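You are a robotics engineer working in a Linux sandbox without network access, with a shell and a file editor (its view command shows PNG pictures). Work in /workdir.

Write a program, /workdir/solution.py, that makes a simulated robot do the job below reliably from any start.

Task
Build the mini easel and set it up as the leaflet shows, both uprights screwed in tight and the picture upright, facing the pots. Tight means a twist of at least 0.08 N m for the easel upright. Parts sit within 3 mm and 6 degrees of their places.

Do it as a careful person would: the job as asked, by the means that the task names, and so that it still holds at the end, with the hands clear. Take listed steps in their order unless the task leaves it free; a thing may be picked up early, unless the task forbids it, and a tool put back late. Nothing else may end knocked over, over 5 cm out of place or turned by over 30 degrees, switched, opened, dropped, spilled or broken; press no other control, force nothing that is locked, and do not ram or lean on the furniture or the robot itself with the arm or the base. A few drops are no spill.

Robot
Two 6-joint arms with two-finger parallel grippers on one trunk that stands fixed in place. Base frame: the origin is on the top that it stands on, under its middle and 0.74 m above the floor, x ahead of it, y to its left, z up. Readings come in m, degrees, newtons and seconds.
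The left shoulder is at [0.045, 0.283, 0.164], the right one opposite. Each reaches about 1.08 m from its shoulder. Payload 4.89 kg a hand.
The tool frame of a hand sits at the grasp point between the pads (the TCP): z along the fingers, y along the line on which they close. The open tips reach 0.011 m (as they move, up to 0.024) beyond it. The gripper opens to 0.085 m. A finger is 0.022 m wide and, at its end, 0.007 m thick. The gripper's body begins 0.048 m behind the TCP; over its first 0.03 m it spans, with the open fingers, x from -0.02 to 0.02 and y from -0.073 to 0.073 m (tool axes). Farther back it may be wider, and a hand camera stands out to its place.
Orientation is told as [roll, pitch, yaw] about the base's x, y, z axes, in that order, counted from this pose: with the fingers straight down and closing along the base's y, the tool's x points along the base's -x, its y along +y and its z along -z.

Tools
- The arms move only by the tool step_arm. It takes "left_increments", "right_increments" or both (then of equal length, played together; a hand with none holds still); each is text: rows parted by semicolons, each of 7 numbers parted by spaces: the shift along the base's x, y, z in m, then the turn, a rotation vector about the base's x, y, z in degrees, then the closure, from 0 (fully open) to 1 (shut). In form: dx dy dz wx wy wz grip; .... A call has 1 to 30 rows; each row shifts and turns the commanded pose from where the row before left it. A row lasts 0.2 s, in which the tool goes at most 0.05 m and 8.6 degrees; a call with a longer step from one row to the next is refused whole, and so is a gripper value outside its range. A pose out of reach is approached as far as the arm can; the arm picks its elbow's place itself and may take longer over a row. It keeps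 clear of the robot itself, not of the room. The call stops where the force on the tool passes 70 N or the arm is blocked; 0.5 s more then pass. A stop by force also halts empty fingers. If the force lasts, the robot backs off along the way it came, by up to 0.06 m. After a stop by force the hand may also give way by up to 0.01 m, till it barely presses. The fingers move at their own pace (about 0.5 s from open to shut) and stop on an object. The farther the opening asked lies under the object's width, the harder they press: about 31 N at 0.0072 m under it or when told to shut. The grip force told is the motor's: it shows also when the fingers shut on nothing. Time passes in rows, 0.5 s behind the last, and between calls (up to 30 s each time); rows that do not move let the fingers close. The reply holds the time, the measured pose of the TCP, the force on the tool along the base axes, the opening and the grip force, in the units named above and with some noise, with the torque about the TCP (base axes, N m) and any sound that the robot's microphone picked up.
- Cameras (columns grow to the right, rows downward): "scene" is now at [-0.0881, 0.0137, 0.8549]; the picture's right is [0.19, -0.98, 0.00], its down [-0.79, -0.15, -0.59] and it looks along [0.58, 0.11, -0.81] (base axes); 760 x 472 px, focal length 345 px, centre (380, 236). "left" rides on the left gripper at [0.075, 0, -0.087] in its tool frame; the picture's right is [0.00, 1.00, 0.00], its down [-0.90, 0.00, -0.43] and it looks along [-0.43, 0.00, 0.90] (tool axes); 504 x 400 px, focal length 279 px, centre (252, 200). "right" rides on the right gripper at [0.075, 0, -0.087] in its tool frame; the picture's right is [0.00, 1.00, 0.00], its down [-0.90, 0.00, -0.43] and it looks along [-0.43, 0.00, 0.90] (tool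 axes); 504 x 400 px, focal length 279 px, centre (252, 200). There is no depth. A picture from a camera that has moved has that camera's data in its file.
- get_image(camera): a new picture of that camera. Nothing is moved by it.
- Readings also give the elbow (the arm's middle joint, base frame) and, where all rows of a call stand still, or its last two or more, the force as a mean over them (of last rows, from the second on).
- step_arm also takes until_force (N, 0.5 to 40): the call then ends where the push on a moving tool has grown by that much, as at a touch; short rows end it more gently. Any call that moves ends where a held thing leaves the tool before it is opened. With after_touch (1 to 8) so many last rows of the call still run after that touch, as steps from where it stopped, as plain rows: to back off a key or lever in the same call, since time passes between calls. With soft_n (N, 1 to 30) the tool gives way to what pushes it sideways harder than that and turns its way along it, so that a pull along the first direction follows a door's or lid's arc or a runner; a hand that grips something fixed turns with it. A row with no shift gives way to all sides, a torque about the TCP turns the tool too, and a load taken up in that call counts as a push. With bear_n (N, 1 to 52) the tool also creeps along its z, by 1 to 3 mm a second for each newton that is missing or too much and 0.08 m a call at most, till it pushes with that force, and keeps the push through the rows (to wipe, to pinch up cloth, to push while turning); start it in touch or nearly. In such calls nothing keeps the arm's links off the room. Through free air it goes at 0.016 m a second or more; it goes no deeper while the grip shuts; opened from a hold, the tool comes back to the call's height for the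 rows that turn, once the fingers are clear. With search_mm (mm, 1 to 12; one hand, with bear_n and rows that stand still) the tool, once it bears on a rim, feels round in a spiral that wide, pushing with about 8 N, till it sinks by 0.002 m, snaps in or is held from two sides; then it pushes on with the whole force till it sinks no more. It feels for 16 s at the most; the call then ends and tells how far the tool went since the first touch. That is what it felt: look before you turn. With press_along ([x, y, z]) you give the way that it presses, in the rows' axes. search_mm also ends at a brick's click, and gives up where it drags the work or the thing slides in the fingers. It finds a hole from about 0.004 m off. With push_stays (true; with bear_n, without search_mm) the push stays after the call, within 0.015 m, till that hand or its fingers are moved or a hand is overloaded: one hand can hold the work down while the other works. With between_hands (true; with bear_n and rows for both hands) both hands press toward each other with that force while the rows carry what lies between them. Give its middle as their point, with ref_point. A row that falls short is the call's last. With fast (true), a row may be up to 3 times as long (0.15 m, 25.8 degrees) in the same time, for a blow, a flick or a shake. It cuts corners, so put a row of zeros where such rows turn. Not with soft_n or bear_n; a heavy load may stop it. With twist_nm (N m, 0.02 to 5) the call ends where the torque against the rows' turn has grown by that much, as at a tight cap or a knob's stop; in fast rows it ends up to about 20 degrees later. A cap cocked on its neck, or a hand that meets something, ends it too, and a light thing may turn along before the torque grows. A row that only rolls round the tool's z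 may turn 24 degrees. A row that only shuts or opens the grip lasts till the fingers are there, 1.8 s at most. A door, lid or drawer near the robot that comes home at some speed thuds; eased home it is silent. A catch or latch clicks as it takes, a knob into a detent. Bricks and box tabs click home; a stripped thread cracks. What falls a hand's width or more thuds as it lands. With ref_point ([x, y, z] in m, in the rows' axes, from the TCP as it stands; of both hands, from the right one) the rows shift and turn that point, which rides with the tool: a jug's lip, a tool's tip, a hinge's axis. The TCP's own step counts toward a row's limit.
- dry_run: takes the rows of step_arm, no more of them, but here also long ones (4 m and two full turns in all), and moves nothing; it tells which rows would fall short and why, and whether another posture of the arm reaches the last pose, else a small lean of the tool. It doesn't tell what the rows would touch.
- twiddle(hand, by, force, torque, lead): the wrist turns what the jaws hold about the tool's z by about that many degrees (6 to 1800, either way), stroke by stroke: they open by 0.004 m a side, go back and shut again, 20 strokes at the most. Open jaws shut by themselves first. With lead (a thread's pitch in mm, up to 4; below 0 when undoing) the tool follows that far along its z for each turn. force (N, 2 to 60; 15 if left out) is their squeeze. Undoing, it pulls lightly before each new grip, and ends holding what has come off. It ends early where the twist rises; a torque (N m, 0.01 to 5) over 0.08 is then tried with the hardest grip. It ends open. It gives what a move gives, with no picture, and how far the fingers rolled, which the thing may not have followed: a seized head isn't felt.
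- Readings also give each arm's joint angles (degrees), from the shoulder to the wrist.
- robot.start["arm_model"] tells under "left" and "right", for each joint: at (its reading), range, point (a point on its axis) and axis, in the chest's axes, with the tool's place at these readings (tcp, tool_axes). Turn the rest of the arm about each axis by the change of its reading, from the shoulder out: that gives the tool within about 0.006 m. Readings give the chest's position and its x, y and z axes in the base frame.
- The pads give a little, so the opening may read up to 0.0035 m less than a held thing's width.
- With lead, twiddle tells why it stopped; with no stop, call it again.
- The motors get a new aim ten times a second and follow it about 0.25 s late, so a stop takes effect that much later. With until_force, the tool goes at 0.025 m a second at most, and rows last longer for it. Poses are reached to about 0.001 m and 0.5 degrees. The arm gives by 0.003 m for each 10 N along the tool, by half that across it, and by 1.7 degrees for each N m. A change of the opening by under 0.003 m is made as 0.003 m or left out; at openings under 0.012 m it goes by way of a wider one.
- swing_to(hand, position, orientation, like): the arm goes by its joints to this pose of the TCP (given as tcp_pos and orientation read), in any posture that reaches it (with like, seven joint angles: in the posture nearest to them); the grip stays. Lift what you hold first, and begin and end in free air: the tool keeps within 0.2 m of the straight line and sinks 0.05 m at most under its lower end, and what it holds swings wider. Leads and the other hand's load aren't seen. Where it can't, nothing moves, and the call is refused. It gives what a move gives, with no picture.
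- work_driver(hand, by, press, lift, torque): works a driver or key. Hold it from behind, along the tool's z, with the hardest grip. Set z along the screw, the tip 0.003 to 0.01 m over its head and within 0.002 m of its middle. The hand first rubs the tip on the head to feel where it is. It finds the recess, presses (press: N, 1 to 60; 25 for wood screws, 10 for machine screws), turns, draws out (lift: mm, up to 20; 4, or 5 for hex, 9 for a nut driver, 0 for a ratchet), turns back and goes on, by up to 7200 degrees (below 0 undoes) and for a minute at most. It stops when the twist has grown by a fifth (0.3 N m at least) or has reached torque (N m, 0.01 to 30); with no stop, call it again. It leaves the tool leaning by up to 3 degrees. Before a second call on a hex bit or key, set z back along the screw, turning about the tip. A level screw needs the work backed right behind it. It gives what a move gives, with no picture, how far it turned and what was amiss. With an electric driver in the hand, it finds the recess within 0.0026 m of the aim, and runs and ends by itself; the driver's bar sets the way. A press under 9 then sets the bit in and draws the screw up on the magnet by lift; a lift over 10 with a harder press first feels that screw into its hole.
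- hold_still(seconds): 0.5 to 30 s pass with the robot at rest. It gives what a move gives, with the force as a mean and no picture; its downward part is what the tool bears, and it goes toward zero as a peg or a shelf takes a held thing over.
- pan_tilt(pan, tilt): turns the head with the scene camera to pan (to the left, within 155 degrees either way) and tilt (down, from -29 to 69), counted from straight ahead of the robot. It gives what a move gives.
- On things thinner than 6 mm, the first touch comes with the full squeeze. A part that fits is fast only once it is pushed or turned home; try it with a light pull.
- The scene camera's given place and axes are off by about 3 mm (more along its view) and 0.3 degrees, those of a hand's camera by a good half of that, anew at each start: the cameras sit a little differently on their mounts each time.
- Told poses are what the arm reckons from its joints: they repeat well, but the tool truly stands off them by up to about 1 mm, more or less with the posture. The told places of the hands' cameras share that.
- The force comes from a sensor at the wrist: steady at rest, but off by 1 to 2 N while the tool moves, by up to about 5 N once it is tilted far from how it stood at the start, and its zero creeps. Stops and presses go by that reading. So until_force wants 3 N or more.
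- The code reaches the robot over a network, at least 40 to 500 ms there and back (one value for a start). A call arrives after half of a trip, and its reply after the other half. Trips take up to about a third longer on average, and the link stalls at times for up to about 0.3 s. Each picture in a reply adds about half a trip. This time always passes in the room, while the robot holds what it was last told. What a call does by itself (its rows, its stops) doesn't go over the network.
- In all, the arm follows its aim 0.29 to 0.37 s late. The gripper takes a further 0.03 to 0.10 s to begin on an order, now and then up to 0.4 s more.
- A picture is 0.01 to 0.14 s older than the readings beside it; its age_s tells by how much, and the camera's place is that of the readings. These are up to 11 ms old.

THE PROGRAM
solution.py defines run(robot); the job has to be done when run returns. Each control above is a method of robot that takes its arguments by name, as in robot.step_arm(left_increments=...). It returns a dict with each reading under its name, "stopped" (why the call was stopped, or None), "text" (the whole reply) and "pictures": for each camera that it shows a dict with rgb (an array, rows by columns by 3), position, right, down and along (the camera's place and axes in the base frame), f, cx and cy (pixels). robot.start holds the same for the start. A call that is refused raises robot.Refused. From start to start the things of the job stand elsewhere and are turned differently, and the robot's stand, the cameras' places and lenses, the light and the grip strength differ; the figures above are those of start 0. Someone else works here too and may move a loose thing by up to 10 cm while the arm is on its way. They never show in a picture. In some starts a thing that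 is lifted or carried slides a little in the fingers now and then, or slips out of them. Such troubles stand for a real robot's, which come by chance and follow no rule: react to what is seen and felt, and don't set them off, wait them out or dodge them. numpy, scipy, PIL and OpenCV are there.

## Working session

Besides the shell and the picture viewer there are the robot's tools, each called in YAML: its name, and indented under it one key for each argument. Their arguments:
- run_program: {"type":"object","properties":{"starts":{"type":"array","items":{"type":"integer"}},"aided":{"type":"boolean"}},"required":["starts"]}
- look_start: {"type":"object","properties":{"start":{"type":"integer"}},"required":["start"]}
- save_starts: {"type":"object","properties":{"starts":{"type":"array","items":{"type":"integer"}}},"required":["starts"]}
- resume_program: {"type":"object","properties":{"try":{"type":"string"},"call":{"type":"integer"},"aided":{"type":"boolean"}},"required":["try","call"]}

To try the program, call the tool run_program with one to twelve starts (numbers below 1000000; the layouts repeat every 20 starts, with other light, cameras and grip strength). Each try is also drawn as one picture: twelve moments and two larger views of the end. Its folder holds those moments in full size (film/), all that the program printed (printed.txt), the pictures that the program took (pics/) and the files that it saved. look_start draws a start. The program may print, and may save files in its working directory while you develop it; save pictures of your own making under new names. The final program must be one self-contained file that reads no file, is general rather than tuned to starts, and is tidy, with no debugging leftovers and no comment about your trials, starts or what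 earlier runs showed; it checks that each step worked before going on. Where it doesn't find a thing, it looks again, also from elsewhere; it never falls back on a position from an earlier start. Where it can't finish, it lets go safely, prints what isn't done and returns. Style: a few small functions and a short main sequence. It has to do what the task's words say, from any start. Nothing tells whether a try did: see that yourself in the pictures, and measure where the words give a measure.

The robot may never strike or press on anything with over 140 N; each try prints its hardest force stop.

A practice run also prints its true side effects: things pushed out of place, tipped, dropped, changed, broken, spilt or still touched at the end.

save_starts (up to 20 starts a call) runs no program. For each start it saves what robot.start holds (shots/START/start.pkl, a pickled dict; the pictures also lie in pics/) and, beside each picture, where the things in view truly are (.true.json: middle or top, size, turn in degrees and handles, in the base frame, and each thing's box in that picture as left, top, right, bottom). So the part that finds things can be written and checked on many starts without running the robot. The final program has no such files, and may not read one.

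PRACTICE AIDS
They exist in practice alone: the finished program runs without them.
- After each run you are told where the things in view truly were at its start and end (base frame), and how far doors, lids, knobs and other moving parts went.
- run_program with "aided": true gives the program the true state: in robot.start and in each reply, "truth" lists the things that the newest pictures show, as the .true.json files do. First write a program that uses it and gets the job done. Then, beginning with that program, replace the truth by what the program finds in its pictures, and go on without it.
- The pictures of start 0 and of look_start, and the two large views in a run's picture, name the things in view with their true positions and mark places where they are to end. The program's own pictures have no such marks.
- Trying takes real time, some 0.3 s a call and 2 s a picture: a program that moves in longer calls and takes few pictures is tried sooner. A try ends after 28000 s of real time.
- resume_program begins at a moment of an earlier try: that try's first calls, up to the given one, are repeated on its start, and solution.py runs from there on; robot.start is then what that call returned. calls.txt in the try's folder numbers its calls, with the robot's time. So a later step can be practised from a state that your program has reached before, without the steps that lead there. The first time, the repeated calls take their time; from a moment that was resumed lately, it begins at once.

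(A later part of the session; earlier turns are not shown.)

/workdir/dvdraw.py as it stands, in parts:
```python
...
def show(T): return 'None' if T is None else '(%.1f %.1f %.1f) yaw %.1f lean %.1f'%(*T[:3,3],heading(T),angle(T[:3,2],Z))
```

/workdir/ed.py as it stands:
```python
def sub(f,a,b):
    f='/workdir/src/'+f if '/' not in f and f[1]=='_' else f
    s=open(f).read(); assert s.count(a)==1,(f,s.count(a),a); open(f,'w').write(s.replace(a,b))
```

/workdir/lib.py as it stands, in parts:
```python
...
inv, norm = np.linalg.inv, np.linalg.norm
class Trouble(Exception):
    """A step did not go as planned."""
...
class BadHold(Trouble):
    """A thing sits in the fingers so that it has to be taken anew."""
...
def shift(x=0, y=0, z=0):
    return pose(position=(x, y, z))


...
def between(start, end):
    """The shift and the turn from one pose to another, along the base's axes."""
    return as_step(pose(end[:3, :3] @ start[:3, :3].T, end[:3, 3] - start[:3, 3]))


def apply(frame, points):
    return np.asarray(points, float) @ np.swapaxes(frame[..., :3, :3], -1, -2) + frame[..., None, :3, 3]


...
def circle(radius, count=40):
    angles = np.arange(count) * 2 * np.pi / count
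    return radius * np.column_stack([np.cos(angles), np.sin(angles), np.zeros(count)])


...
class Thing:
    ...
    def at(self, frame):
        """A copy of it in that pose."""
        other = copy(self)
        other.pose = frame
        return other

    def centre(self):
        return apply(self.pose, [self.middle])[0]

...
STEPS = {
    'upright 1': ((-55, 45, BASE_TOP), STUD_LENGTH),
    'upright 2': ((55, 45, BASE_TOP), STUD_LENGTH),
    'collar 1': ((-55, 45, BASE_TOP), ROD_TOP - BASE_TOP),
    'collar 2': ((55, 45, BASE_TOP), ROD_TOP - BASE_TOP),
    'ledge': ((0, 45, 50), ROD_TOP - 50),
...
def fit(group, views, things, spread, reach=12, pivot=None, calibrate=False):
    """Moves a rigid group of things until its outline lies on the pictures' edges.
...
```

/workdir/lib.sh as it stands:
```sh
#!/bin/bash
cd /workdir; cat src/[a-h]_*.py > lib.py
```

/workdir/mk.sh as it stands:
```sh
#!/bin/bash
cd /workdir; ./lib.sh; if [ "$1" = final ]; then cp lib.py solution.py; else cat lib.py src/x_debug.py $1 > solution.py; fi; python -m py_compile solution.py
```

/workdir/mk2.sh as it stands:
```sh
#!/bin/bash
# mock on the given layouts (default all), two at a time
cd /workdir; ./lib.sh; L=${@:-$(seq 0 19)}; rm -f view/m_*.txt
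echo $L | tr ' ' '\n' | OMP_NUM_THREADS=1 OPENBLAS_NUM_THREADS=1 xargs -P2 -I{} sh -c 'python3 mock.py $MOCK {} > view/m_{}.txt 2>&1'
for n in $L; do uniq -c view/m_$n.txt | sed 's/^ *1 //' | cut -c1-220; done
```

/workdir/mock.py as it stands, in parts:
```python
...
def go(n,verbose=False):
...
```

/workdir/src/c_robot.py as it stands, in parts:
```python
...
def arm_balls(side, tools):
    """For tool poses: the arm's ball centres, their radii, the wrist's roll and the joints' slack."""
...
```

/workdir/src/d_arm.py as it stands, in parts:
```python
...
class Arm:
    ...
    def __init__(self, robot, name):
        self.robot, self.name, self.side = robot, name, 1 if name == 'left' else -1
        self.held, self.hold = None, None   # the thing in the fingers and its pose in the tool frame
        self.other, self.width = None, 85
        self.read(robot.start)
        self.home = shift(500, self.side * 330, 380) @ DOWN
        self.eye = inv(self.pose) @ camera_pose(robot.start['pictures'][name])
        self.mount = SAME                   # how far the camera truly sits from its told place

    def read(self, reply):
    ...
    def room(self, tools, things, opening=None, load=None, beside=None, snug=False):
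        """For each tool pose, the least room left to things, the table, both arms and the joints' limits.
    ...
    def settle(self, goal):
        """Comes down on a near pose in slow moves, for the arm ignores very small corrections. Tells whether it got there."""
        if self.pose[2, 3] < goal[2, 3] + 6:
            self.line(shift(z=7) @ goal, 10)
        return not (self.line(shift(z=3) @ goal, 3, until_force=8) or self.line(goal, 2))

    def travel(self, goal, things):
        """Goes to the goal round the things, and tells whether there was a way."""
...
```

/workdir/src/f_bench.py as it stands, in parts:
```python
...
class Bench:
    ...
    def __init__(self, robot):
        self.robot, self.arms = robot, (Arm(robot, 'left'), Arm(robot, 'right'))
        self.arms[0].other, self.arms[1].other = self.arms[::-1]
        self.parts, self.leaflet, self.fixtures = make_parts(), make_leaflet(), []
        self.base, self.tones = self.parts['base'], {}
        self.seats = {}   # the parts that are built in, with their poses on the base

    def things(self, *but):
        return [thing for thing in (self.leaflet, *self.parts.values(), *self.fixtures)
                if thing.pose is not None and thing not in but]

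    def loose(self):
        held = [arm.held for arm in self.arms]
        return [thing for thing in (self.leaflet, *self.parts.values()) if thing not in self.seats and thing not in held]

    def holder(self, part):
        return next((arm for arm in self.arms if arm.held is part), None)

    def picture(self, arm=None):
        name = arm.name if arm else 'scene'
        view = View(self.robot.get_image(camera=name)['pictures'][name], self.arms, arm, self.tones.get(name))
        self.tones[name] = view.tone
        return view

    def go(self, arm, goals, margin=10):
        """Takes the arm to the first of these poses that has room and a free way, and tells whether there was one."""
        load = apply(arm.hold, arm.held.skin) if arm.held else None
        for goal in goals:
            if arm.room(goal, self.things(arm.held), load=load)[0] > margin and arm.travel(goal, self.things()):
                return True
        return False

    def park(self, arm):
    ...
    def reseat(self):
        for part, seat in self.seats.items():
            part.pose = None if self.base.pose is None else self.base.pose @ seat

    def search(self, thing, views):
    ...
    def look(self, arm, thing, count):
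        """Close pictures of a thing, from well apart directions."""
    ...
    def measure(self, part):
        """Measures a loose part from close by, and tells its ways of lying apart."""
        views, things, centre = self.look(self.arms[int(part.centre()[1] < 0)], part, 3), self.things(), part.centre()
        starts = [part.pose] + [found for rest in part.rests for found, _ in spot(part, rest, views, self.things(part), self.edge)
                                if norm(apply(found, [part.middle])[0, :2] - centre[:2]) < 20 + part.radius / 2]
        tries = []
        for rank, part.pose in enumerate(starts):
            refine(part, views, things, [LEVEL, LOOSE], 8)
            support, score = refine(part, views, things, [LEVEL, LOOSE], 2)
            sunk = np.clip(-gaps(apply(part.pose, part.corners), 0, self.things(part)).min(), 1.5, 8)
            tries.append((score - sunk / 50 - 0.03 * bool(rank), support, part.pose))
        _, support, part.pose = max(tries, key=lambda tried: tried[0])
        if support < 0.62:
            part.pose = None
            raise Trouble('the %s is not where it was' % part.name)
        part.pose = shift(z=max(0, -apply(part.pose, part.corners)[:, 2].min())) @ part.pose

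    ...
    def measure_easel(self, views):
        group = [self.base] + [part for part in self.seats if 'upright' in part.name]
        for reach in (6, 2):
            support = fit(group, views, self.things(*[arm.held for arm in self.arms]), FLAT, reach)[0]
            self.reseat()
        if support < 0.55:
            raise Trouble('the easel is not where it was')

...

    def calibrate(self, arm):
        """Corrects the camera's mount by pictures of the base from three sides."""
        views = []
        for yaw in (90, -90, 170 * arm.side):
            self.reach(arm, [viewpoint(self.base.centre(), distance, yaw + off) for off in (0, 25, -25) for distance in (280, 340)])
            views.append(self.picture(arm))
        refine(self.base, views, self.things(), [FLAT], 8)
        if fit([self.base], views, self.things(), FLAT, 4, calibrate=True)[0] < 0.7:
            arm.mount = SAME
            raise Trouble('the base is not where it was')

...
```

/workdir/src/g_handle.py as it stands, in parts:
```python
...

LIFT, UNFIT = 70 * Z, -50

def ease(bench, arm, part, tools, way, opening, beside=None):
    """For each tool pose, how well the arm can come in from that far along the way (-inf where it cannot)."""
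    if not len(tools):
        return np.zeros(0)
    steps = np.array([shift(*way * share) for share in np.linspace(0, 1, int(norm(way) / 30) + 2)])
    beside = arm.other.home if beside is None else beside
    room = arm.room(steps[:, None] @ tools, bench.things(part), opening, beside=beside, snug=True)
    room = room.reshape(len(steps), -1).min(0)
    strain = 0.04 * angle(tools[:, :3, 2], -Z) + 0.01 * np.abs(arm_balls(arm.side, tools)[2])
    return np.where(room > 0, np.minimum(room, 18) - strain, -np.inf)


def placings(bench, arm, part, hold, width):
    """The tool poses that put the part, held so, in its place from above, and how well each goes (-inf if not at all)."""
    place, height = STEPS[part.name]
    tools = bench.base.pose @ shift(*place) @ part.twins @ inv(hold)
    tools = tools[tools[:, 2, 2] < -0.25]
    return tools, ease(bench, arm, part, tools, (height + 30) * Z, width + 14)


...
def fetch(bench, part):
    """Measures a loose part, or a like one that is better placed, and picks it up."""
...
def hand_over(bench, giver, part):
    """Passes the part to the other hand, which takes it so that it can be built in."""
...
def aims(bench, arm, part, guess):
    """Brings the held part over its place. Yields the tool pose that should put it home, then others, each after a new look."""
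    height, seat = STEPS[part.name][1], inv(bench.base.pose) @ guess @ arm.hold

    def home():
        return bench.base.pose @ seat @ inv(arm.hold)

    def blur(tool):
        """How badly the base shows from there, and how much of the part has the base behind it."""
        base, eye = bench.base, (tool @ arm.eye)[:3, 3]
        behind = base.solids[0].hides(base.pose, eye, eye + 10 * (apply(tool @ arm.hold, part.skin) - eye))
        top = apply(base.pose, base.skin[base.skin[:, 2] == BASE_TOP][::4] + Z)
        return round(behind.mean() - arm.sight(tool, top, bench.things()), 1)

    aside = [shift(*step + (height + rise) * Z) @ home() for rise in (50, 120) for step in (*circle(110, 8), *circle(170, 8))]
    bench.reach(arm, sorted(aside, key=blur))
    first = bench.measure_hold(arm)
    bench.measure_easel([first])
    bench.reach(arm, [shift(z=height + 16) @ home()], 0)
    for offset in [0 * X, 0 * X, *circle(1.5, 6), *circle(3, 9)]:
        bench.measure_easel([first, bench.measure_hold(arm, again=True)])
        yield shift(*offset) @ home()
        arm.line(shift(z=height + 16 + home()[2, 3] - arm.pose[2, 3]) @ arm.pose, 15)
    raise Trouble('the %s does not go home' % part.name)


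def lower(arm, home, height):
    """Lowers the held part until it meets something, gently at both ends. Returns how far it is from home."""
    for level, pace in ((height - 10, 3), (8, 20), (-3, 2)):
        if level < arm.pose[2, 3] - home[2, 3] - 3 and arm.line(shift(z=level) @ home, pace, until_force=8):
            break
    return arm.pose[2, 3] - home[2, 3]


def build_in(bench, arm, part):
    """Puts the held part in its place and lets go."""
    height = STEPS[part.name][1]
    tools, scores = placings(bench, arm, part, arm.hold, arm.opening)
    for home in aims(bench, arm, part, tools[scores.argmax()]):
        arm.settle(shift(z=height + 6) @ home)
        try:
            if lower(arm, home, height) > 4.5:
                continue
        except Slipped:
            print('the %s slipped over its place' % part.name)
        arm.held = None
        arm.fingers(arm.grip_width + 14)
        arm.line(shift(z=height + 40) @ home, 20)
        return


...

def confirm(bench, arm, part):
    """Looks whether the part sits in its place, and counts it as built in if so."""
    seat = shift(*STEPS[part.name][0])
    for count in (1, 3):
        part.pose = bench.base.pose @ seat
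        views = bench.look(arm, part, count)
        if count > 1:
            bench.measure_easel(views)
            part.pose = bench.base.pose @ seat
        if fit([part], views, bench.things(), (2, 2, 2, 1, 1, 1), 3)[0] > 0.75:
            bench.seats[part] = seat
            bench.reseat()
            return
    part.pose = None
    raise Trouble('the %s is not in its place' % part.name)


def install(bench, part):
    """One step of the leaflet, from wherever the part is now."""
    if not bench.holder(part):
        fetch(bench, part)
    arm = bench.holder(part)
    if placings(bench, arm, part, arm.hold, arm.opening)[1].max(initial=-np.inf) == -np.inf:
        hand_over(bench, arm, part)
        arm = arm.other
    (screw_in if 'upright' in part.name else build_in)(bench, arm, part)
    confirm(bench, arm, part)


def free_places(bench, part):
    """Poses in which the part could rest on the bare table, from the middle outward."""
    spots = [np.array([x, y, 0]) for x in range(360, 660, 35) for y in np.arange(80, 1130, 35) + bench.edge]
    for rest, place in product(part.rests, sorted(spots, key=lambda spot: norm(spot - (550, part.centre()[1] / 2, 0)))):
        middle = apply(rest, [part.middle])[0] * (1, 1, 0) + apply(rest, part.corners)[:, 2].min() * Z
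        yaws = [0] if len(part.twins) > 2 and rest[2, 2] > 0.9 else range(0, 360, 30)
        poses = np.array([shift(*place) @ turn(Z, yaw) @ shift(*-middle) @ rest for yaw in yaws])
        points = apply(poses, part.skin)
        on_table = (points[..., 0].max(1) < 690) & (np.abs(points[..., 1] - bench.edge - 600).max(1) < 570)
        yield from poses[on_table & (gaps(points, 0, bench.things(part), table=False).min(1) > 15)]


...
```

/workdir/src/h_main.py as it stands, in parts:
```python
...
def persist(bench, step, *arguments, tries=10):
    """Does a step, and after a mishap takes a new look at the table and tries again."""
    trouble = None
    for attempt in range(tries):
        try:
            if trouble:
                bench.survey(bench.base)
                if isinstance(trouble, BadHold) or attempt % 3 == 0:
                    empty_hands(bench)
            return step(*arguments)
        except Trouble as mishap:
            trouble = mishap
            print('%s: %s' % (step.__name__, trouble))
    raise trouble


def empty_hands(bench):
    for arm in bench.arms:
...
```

```bash
cd /workdir && for f in runs/01[5-9]_*/log.txt runs/02[01]_*/log.txt; do grep -B1 "TROUBLE.*slipped" $f | grep -v "^--" | awk -v f=$(echo $f | cut -d/ -f2) '/step/{a=$0} /TROUBLE/{print f, $5, a}' | sed -e 's/  */ /g' | cut -c1-150; done
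```

```text
020_start21 ledge 169 589.7 step r aim<build_in 23 [ 447.8 -138.4 329.6] [ -0.1 -0.2 -41.8] F [ 0. -0.5 -1.1] op 0.0 heard: thud | STOP stopped in row
020_start21 ledge 184 618.3 step r aim<build_in 30 [ 557.1 -264.8 154.2] [18.5 17.6 -2.3] F [-0.5 -1.1 0.1] op 0.0 STOP stopped in row 6 (right hand):
020_start21 beaker 294 881.1 step l aim<build_in 27 [500.7 276.8 138.5] [ -0.1 -14.7 -33. ] F [ 0.7 0.1 -0.2] op 0.0 STOP stopped in row 6 (left hand)
020_start21 beaker 309 910.1 step l aim<build_in 27 [506.7 239.2 145. ] [ -0.1 -14.7 -48.8] F [ 1.2 -0.1 0.3] op 0.0 STOP stopped in row 8 (left hand)
020_start22 ledge 181 585.7 step r aim<build_in 17 [390.9 -19.3 341.8] [ -0.2 -0.1 -78.9] F [0. 0.5 0.6] op 0.0 heard: thud | STOP stopped in row 17 (
020_start22 crest 323 893.6 step l aim<build_in 22 [579. 293.5 221.5] [ 0.4 19.7 6.2] F [-0.2 0.2 1.6] op 0.0 STOP stopped in row 4 (left hand): the h
020_start23 ledge 170 569.5 step r aim<build_in 20 [ 426.9 -192.7 304.2] [ 0.1 0. -38.2] F [0.5 0.3 0.6] op 0.0 heard: thud | STOP stopped in row 13 (
020_start25 ledge 179 643.6 step r line<fetch<build 7 [ 521.8 -360.8 135.7] [-0.2 0.3 8.9] F [-0.3 -0.1 -0.4] op 0.0 STOP stopped in row 7 (right hand
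020_start27 tub 343 1016.0 step l aim<build_in 30 [469.6 187.2 177. ] [ -0.1 -22.5 -86.9] F [-1.4 -0.5 1. ] op 0.0 heard: thud | STOP stopped in row 8
020_start28 crest 239 692.8 step l aim<build_in 15 [597.8 18.8 232.1] [ 0. 0. -48.2] F [ 1. 0.5 -1.2] op 0.0 STOP stopped in row 9 (left hand): the he
021_start21 ledge 189 688.2 step r aims<build_in 15 [ 454.6 -271.2 202.4] [ -0.4 61.7 -39.4] F [-0.4 -2.1 1.6] op 0.0 heard: thud | STOP stopped in ro
021_start21 crest 293 961.7 step l aims<build_in 15 [574. 160.9 183.2] [ 0. 0.1 -28.4] F [ 0.4 0. -0.3] op 0.0 STOP stopped in row 6 (left hand): the 
021_start23 tub 303 888.0 step l line<fetch<build 7 [564.8 329.2 117.8] [ -0.1 -30.3 -0.5] F [-0.8 0.3 -0.5] op 0.0 STOP stopped in row 6 (left hand):
021_start27 tub 304 948.2 step l aims<build_in 28 [509.9 225.7 133.5] [ 0.3 -11.8 -25.1] F [-0.5 -0.4 0.7] op 0.0 STOP stopped in row 8 (left hand): t
021_start27 tub 324 997.7 step l aims<build_in 28 [503.8 248. 132.3] [ 0.1 -9.9 -11.2] F [-1.1 0.5 0.7] op 0.0 STOP stopped in row 6 (left hand): the 
021_start27 tub 340 1030.7 step l line<fetch<build 7 [474.2 269.6 120.7] [ -0.2 -30.1 -0.1] F [-1.1 -0.4 0.4] op 0.0 STOP stopped in row 7 (left hand)
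```

```bash
cd /workdir && python3 - <<'E'
from ed import sub
sub('g_handle.py','LIFT, UNFIT = 70 * Z, -50','LIFT, HOVER, UNFIT = 70 * Z, 28, -50')
sub('g_handle.py','[shift(z=height + 16) @ home()]','[shift(z=height + HOVER) @ home()]')
sub('g_handle.py','shift(z=height + 16 + home()','shift(z=height + HOVER + home()')
sub('g_handle.py','(height + 30) * Z','(height + HOVER) * Z')
sub('g_handle.py','''    for offset in [0 * X, 0 * X, *circle(1.5, 6), *circle(3, 9)]:''','''    for offset in [0 * X, 0 * X, *circle(1.5, 6)]:''')
sub('g_handle.py','''    raise Trouble('the %s does not go home' % part.name)''','''    raise BadHold('the %s does not go home' % part.name)''')
sub('g_handle.py','''        arm.settle(shift(z=height + 6) @ home)
        try:
            if lower(arm, home, height) > 4.5:
                continue
''','''        try:
            if not arm.settle(shift(z=height + 6) @ home) or lower(arm, home, height) > 4.5:
                continue
''')
sub('g_handle.py','''    return np.where(room > 0, np.minimum(room, 18) - strain, -np.inf)
''','''    for mishap in arm.mishaps:
        near = norm(tools[:, :2, 3] - mishap[:2, 3], axis=1) < 30
        strain += 12 * (near & (norm(tools[:, :3, :3] - mishap[:3, :3], axis=(1, 2)) < 0.6))
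    return np.where(room > 0, np.minimum(room, 18) - strain, -np.inf)
''')
sub('d_arm.py','''        self.other, self.width = None, 85
''','''        self.other, self.width = None, 85
        self.mishaps = []                   # the tool poses at which something went wrong
''')
sub('h_main.py','''            print('%s: %s' % (step.__name__, trouble))
''','''            print('%s: %s' % (step.__name__, trouble))
            for arm in bench.arms:
                if arm.pose is not arm.home and not isinstance(trouble, Slipped):
                    arm.mishaps.append(arm.pose)
''')
s=open('src/g_handle.py').read()
a=s.index('def confirm('); b=s.index('def free_places')
s=s[:a]+'''def install(bench, part):
    """One step of the leaflet, from wherever the part is now."""
    if part.pose is None and bench.confirm(part, bench.arm_for(bench.base)):
        return
    if not bench.holder(part):
        fetch(bench, part)
    arm = bench.holder(part)
    if placings(bench, arm, part, arm.hold, arm.opening)[1].max(initial=-np.inf) == -np.inf:
        hand_over(bench, arm, part)
        arm = arm.other
    (screw_in if 'upright' in part.name else build_in)(bench, arm, part)
    if not bench.confirm(part, arm):
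        raise Trouble('the %s is not in its place' % part.name)


'''+s[b:]
open('src/g_handle.py','w').write(s)
sub('f_bench.py','''    def calibrate(self, arm):''','''    def confirm(self, part, arm):
        """Looks whether the part sits in its place, and counts it as built in if so."""
        seat, views, part.pose = shift(*STEPS[part.name][0]), [], None
        for count in (2, 3):
            place = part.at(self.base.pose @ seat)
            self.fixtures.append(place)
            try:
                views = self.look(arm, place, count)
                self.measure_easel(views)
            finally:
                self.fixtures.remove(place)
            part.pose = self.base.pose @ seat
            for reach in (6, 2):
                support = fit([part], views, self.things(), (4, 4, 4, 1, 1, 1), reach)[0]
            if support > 0.75 and norm(between(self.base.pose @ seat, part.pose)[:3]) < 2.5:
                self.seats[part] = seat
                self.reseat()
                return True
            if support <= 0.75:
                part.pose = None
        return False

    def calibrate(self, arm):''')
sub('f_bench.py','''    def picture(self, arm=None):''','''    def arm_for(self, thing):
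        return self.arms[int(thing.centre()[1] < 0)]

    def picture(self, arm=None):''')
sub('f_bench.py','self.look(self.arms[int(part.centre()[1] < 0)], part, 3)','self.look(self.arm_for(part), part, 3)')
E
```

```text
(no output)
```

```bash
cd /workdir && python3 - <<'E'
from ed import sub
s=open('src/f_bench.py').read()
a=s.index('    def confirm('); b=s.index('    def calibrate(')
s=s[:a]+'''    def place_of(self, part):
        return self.base.pose @ shift(*STEPS[part.name][0])

    def confirm(self, part, arm):
        """Looks whether the part sits in its place, and counts it as built in if so."""
        for count in (2, 3):
            part.pose = self.place_of(part)
            views = self.look(arm, part, count)
            self.measure_easel(views)
            part.pose = self.place_of(part)
            for reach in (6, 2):
                support = fit([part], views, self.things(), (4, 4, 4, 1, 1, 1), reach)[0]
            if support < 0.72:
                part.pose = None
            elif norm(between(self.place_of(part), part.pose)[:3]) < 2.5:
                self.seated.append(part)
                self.reseat()
                return True
        return False

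'''+s[b:]
open('src/f_bench.py','w').write(s)
sub('f_bench.py','''        self.base, self.tones = self.parts['base'], {}
        self.seats = {}   # the parts that are built in, with their poses on the base
''','''        self.base, self.seated, self.tones = self.parts['base'], [], {}
''')
sub('f_bench.py','thing not in self.seats and thing not in held]','thing not in self.seated + held]')
sub('f_bench.py','''        for part, seat in self.seats.items():
            part.pose = None if self.base.pose is None else self.base.pose @ seat
''','''        for part in self.seated:
            part.pose = None if self.base.pose is None else self.place_of(part)
''')
sub('f_bench.py','for part in self.seats if','for part in self.seated if')
sub('h_main.py','bench.seats','bench.seated')
sub('g_handle.py','''    if part.pose is None and bench.confirm(part, bench.arm_for(bench.base)):
        return
    if not bench.holder(part):
        fetch(bench, part)
''','''    if not bench.holder(part):
        maybe_home = part.pose is None or norm(between(bench.place_of(part), part.pose)[:3]) < 10
        if maybe_home and bench.confirm(part, bench.arm_for(bench.base)):
            return
        fetch(bench, part)
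''')
sub('g_handle.py','''    place, height = STEPS[part.name]
    tools = bench.base.pose @ shift(*place) @ part.twins @ inv(hold)
    tools = tools[tools[:, 2, 2] < -0.25]
    return tools, ease(bench, arm, part, tools, (height + HOVER) * Z, width + 14)''','''    tools = bench.place_of(part) @ part.twins @ inv(hold)
    tools = tools[tools[:, 2, 2] < -0.25]
    return tools, ease(bench, arm, part, tools, (STEPS[part.name][1] + HOVER) * Z, width + 14)''')
E
grep -n "seats" *.py src/*.py | grep -v "^solution\|^lib" ; cat mock.py
```

```text
t10.py:15:        b.seats[b.parts[name]]=shift(*STEPS[name][0])
"""kinematic mock: perception replaced by the truth"""
import sys,time,traceback
from dv2 import *
NAMES={'posy':'canvas','clamp':'clamp','crest':'crest','beaker':'beaker','tub':'tub','collar':'collar','ledge':'ledge','upright':'upright','base':'base'}
LEAF=pickle.load(open('view/leaf.pkl','rb'))
def true_poses(n,P):
    out={'leaflet':LEAF[n][0]};cnt={}
    for t in layout(n):
        k=[v for a,v in NAMES.items() if a in t['name'] and 'board' not in t['name']]
        if not k: continue
        k=k[0]
        if k in('collar','upright'): cnt[k]=cnt.get(k,0)+1; k+=' %d'%cnt[k]
        R=turn(Z,t['yaw']) if 'upright' not in k else turn(Z,t['yaw']+90)@turn(Y,90)
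        if t['tilt']>60 and 'upright' not in k: R=R@turn(Y,90)
        c=1000*np.array(t['centre'])
        if k=='clamp' and t['tilt']<12 and c[2]<13: R=R@turn(X,-9); c[2]=9.5
        out[k]=shift(*c)@R@shift(*-P[k].middle)
    return out
class Mock:
    class Refused(Exception): pass
    def __init__(s,n):
        s.start=pickle.load(open(f'shots/{n}/start.pkl','rb')); s.st=dict(s.start); s.t=0; s.n=0; s.calls=0; s.w=0; s.pull=0
    def step_arm(s,**kw):
        s.calls+=1
        for a in ('left','right'):
            if a+'_increments' in kw:
                for row in kw[a+'_increments'].split(';'):
                    r=np.array(row.split(),float); assert norm(r[:3])<=0.05 and norm(r[3:6])<=8.6,r
                    s.st[a+'_tcp_pos']=np.array(s.st[a+'_tcp_pos'])+r[:3]
                    s.st[a+'_orientation']=(Rotation.from_rotvec(r[3:6],degrees=True)*Rotation.from_euler('xyz',s.st[a+'_orientation'],degrees=True)).as_euler('xyz',degrees=True); s.t+=max(0.2,norm(r[:3])/0.025*('until_force' in kw))
                    s.st[a+'_opening']=0.085*(1-r[6]) if r[6]<1 else s.w/1000
        s.pull=-5 if 'bear_n' in kw or s.pull==-5 and len(kw)==1 else 0
        s.t+=0.8; s.st['stopped']=None; return dict(s.st)
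    def hold_still(s,seconds): s.t+=seconds; return dict(s.st,left_wrist_force=[0,0,s.pull],right_wrist_force=[0,0,s.pull])
    def twiddle(s,**k): s.t+=90; s.pull=0; s.st[k['hand']+'_opening']=0.025; return dict(s.st,stopped='the twist')
class V:
    def __init__(s,arm): s.camera=arm.pose@arm.eye if arm else SAME
    def without(s,*a): pass
def go(n,verbose=False):
    m=Mock(n); T=true_poses(n,make_parts()); t0=time.time(); notes=[]
    def picture(s,arm=None): m.n+=1; m.t+=0.4; return V(arm)
    def search(s,thing,views): thing.pose=T.get(thing.name)
    S.Bench.picture=picture; S.Bench.search=search; S.fit=lambda *a,**k:(1,1); S.refine=lambda *a,**k:(1,1); S.table_edge=lambda v:LEAF[n][1]
    S.spot=lambda *a:[]; lv=[0]
    def touch(a,h): a.line(h); lv[0]-=1; return lv[0]
    S.touch=touch
    if 'nomove' in sys.argv: S.cramped=lambda b:False
    def take(s,thing,width):
        m.w=width; z=s.pose[:3,2]; notes.append('%s:%s%d'%(thing.name[:4],s.name[0],angle(z,-Z))); return TAKE(s,thing,width)
    S.Arm.take=take
    try: S.run(m)
    except Exception: traceback.print_exc()
    print('==',n,'t %d pics %d calls %d cpu %d'%(m.t,m.n,m.calls,time.time()-t0),' '.join(notes),flush=True)
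TAKE=S.Arm.take
if __name__=='__main__':
    for n in sys.argv[1:]:
        if n.isdigit(): go(int(n))
```

```bash
cd /workdir && sed -i "s/b.seats\[b.parts\[name\]\]=shift(\*STEPS\[name\]\[0\])/b.seated.append(b.parts[name])/" t10.py && time ./mk2.sh
```

```text
The easel is built.
== 0 t 938 pics 102 calls 237 cpu 19 leaf:l29 upri:r0 upri:l47 upri:r0 upri:l47 coll:r55 coll:l55 ledg:r0 canv:l0 clam:l0 cres:l0 beak:l30 tub:l44 leaf:l29
The easel is built.
== 1 t 908 pics 102 calls 233 cpu 19 leaf:l29 upri:r0 upri:l47 upri:r0 upri:l47 coll:r64 coll:r55 ledg:r61 canv:l0 clam:l8 cres:l0 beak:l14 tub:l30 leaf:l29
The easel is built.
== 2 t 935 pics 102 calls 237 cpu 21 leaf:l29 upri:r0 upri:l47 upri:r0 upri:l47 coll:r55 coll:l55 ledg:r61 canv:l0 clam:l0 cres:l0 beak:l14 tub:l29 leaf:l29
The easel is built.
== 3 t 904 pics 102 calls 231 cpu 18 leaf:l29 upri:r0 upri:l47 upri:r0 upri:l47 coll:r54 coll:r54 ledg:r62 canv:l0 clam:l8 cres:l0 beak:l29 tub:l29 leaf:l29
The easel is built.
== 4 t 857 pics 94 calls 216 cpu 14 upri:r0 upri:l47 upri:r0 upri:l47 coll:r54 coll:l54 ledg:r0 canv:l0 clam:l8 cres:l0 beak:l29 tub:l29
The easel is built.
== 5 t 917 pics 102 calls 232 cpu 16 leaf:l29 upri:r0 upri:l47 upri:r0 upri:l47 coll:r65 coll:r54 ledg:r61 canv:l0 clam:l0 cres:l0 beak:l15 tub:l29 leaf:l29
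The easel is built.
== 6 t 910 pics 102 calls 232 cpu 21 leaf:l29 upri:r0 upri:l47 upri:r0 upri:l47 coll:r65 coll:r54 ledg:r62 canv:l0 clam:l0 cres:l0 beak:l30 tub:l45 leaf:l29
The easel is built.
== 7 t 911 pics 96 calls 227 cpu 18 upri:r0 upri:l47 upri:r0 upri:l47 coll:r54 coll:r0 coll:l58 ledg:r0 canv:l0 clam:l0 cres:l0 beak:l29 tub:l30
The easel is built.
== 8 t 910 pics 102 calls 233 cpu 18 leaf:l29 upri:r0 upri:l47 upri:r0 upri:l47 coll:r54 coll:r54 ledg:r62 canv:l0 clam:l0 cres:l0 beak:l15 tub:l29 leaf:l29
The easel is built.
== 9 t 871 pics 94 calls 217 cpu 20 upri:r0 upri:l47 upri:r0 upri:l47 coll:r55 coll:r54 ledg:r0 canv:l0 clam:l0 cres:l0 beak:l15 tub:l30
The easel is built.
== 10 t 918 pics 102 calls 234 cpu 22 leaf:l29 upri:r0 upri:l47 upri:r0 upri:l47 coll:r65 coll:r54 ledg:r62 canv:l0 clam:l9 cres:l0 beak:l14 tub:l15 leaf:l30
The easel is built.
== 11 t 898 pics 94 calls 223 cpu 16 upri:r0 upri:l47 upri:r0 upri:l47 coll:r54 coll:r55 ledg:r61 canv:l0 clam:l9 cres:l0 beak:l14 tub:l29
The easel is built.
== 12 t 915 pics 102 calls 235 cpu 18 leaf:l29 upri:r0 upri:l47 upri:r0 upri:l47 coll:r65 coll:r54 ledg:r62 canv:l0 clam:l0 cres:l0 beak:l29 tub:l29 leaf:l29
The easel is built.
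== 13 t 880 pics 94 calls 217 cpu 18 upri:r0 upri:l47 upri:r0 upri:l47 coll:r55 coll:l64 ledg:r0 canv:l0 clam:l9 cres:l0 beak:l29 tub:l30
The easel is built.
== 14 t 959 pics 104 calls 246 cpu 17 leaf:l29 upri:r0 upri:l47 upri:r0 upri:l47 coll:r0 coll:l62 coll:r55 ledg:r0 canv:l0 clam:l9 cres:l0 beak:l29 tub:l29 leaf:l29
The easel is built.
== 15 t 903 pics 102 calls 231 cpu 16 leaf:l29 upri:r0 upri:l47 upri:r0 upri:l47 coll:l55 coll:r55 ledg:r0 canv:l0 clam:l0 cres:l0 beak:l14 tub:l30 leaf:l29
The easel is built.
== 16 t 911 pics 102 calls 232 cpu 14 leaf:l29 upri:r0 upri:l47 upri:r0 upri:l47 coll:r54 coll:r55 ledg:r62 canv:l0 clam:l9 cres:l0 beak:l29 tub:l29 leaf:l29
The easel is built.
== 17 t 914 pics 102 calls 234 cpu 14 leaf:l29 upri:r0 upri:l47 upri:r0 upri:l47 coll:r55 coll:r54 ledg:r62 canv:l0 clam:l0 cres:l0 beak:l29 tub:l29 leaf:l29
install: the left arm has no free way
The easel is built.
== 18 t 912 pics 105 calls 238 cpu 70 leaf:l29 upri:r0 upri:l47 upri:r0 upri:l47 coll:r54 coll:r54 ledg:l54 canv:l0 clam:l0 cres:l0 beak:r14 tub:l15 leaf:l29
The easel is built.
== 19 t 931 pics 102 calls 238 cpu 15 leaf:l29 upri:r0 upri:l47 upri:r0 upri:l47 coll:r54 coll:l54 ledg:r62 canv:l0 clam:l0 cres:l0 beak:l29 tub:l30 leaf:l29
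real	3m57.125s
user	6m51.873s
sys	0m6.334s
```

```bash
cd /workdir && cat > t22.py <<'E'
import mock,sys,traceback
from mock import *
I=S.Trouble.__init__
def ini(s,*a):
    I(s,*a); st=traceback.extract_stack(); print(a,[f.name for f in st[-7:-1]])
    f=sys._getframe(1)
    if 'goals' in f.f_locals:
        arm=f.f_locals['arm']; b=f.f_locals['self']; print('held',arm.held and arm.held.name,'at',show(arm.pose))
        load=apply(arm.hold,arm.held.skin) if arm.held else None
        for g in [arm.pose]+list(f.f_locals['goals'])[:4]:
            r={t.name:arm.room(g,[t],load=load)[0] for t in b.things(arm.held)}; k=sorted(r,key=r.get)[:2]
            print(show(g),[(x,round(r[x],1)) for x in k], arm_balls(arm.side,g[None])[2:])
S.Trouble.__init__=ini
go(int(sys.argv[1]))
E
python3 t22.py 18
```

```text
('the left arm has no free way',) ['build', 'persist', 'install', 'build_in', 'aims', 'reach']
held ledge at (435.4 -377.0 113.7) yaw 1.0 lean 125.0
(435.4 -377.0 113.7) yaw 1.0 lean 125.0 [('leaflet', np.float64(24.8)), ('base', np.float64(24.8))] (array([123.63]), array([18.06]))
(503.7 120.6 322.2) yaw -147.0 lean 125.0 [('leaflet', np.float64(40.0)), ('base', np.float64(40.0))] (array([-24.39]), array([37.47]))
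(503.7 120.6 392.2) yaw -147.0 lean 125.0 [('leaflet', np.float64(40.0)), ('base', np.float64(40.0))] (array([-24.39]), array([37.47]))
(624.0 -169.6 322.2) yaw -147.0 lean 125.0 [('leaflet', np.float64(-126.6)), ('base', np.float64(-86.5))] (array([-42.1]), array([-28.84]))
(503.7 60.6 322.2) yaw -147.0 lean 125.0 [('leaflet', np.float64(40.0)), ('base', np.float64(40.0))] (array([-28.71]), array([33.54]))
install: the left arm has no free way
The easel is built.
== 18 t 912 pics 105 calls 238 cpu 74 leaf:l29 upri:r0 upri:l47 upri:r0 upri:l47 coll:r54 coll:r54 ledg:l54 canv:l0 clam:l0 cres:l0 beak:r14 tub:l15 leaf:l29
```

```bash
cd /workdir && cat >> t22.py <<'E'
E
sed -i "s/        load=apply(arm.hold/        print('other',show(arm.other.pose)); g0=list(f.f_locals['goals'])[0]\n        for T in glide(arm.pose,g0)[::2]: print('  ',show(T),arm.room(T,[]).round(0),arm.room(T,[],beside=shift(500,-arm.side*700,600)@DOWN).round(0),arm_balls(arm.side,T[None])[2:])\n        for z in range(0,300,40): T=shift(z=z)@arm.pose; print('  up',z,arm.room(T,[]).round(0),arm.room(T,[],beside=shift(500,-arm.side*700,600)@DOWN).round(0))\n        load=apply(arm.hold/" t22.py && python3 t22.py 18 | cut -c1-150 | head -40
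```

```text
('the left arm has no free way',) ['build', 'persist', 'install', 'build_in', 'aims', 'reach']
held ledge at (435.4 -377.0 113.7) yaw 1.0 lean 125.0
other (541.0 -260.0 378.6) yaw -180.0 lean 168.0
   (436.5 -368.7 117.1) yaw -1.5 lean 125.0 [27.] [-69.] (array([127.67]), array([19.5]))
   (442.2 -327.2 134.5) yaw -13.8 lean 125.0 [40.] [-22.] (array([145.28]), array([24.72]))
   (449.0 -277.5 155.4) yaw -28.6 lean 125.0 [24.] [24.] (array([161.9]), array([8.1]))
   (455.9 -227.7 176.2) yaw -43.4 lean 125.0 [-18.] [-18.] (array([176.09]), array([-6.09]))
   (462.7 -178.0 197.1) yaw -58.2 lean 125.0 [1.] [1.] (array([-169.55]), array([0.45]))
   (469.6 -128.2 217.9) yaw -73.0 lean 125.0 [40.] [40.] (array([-151.94]), array([18.06]))
   (476.4 -78.4 238.8) yaw -87.8 lean 125.0 [40.] [40.] (array([-126.76]), array([19.15]))
   (483.2 -28.7 259.6) yaw -102.6 lean 125.0 [39.] [39.] (array([-92.59]), array([13.03]))
   (490.1 21.1 280.5) yaw -117.4 lean 125.0 [40.] [40.] (array([-60.59]), array([16.79]))
   (496.9 70.8 301.3) yaw -132.2 lean 125.0 [40.] [40.] (array([-38.85]), array([26.15]))
   (502.6 112.3 318.7) yaw -144.5 lean 125.0 [40.] [40.] (array([-26.47]), array([35.52]))
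  up 0 [25.] [-68.]
  up 40 [20.] [-69.]
  up 80 [19.] [-79.]
  up 120 [19.] [-88.]
  up 160 [14.] [-90.]
  up 200 [9.] [-88.]
  up 240 [-13.] [-83.]
  up 280 [-49.] [-78.]
(435.4 -377.0 113.7) yaw 1.0 lean 125.0 [('leaflet', np.float64(24.8)), ('base', np.float64(24.8))] (array([123.63]), array([18.06]))
(503.7 120.6 322.2) yaw -147.0 lean 125.0 [('leaflet', np.float64(40.0)), ('base', np.float64(40.0))] (array([-24.39]), array([37.47]))
(503.7 120.6 392.2) yaw -147.0 lean 125.0 [('leaflet', np.float64(40.0)), ('base', np.float64(40.0))] (array([-24.39]), array([37.47]))
(624.0 -169.6 322.2) yaw -147.0 lean 125.0 [('leaflet', np.float64(-126.6)), ('base', np.float64(-86.5))] (array([-42.1]), array([-28.84]))
(503.7 60.6 322.2) yaw -147.0 lean 125.0 [('leaflet', np.float64(40.0)), ('base', np.float64(40.0))] (array([-28.71]), array([33.54]))
install: the left arm has no free way
The easel is built.
== 18 t 912 pics 105 calls 238 cpu 75 leaf:l29 upri:r0 upri:l47 upri:r0 upri:l47 coll:r54 coll:r54 ledg:l54 canv:l0 clam:l0 cres:l0 beak:r14 tub:l15 l
```

```bash
cd /workdir && python3 - <<'E'
from ed import sub
sub('f_bench.py','''        for goal in goals:
            if arm.room(goal, self.things(arm.held), load=load)[0] > margin and arm.travel(goal, self.things()):
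                return True
        return False
''','''        roomy = (goal for goal in goals if arm.room(goal, self.things(arm.held), load=load)[0] > margin)
        return any(arm.travel(goal, self.things()) for goal in islice(roomy, 6))
''')
E
./mk2.sh 18 14 && ./mk.sh && python3 -c "import solution"
```

```text
install: the left arm has no free way
The easel is built.
== 18 t 912 pics 105 calls 238 cpu 37 leaf:l29 upri:r0 upri:l47 upri:r0 upri:l47 coll:r54 coll:r54 ledg:l54 canv:l0 clam:l0 cres:l0 beak:r14 tub:l15 leaf:l29
The easel is built.
== 14 t 959 pics 104 calls 246 cpu 15 leaf:l29 upri:r0 upri:l47 upri:r0 upri:l47 coll:r0 coll:l62 coll:r55 ledg:r0 canv:l0 clam:l9 cres:l0 beak:l29 tub:l29 leaf:l29
```

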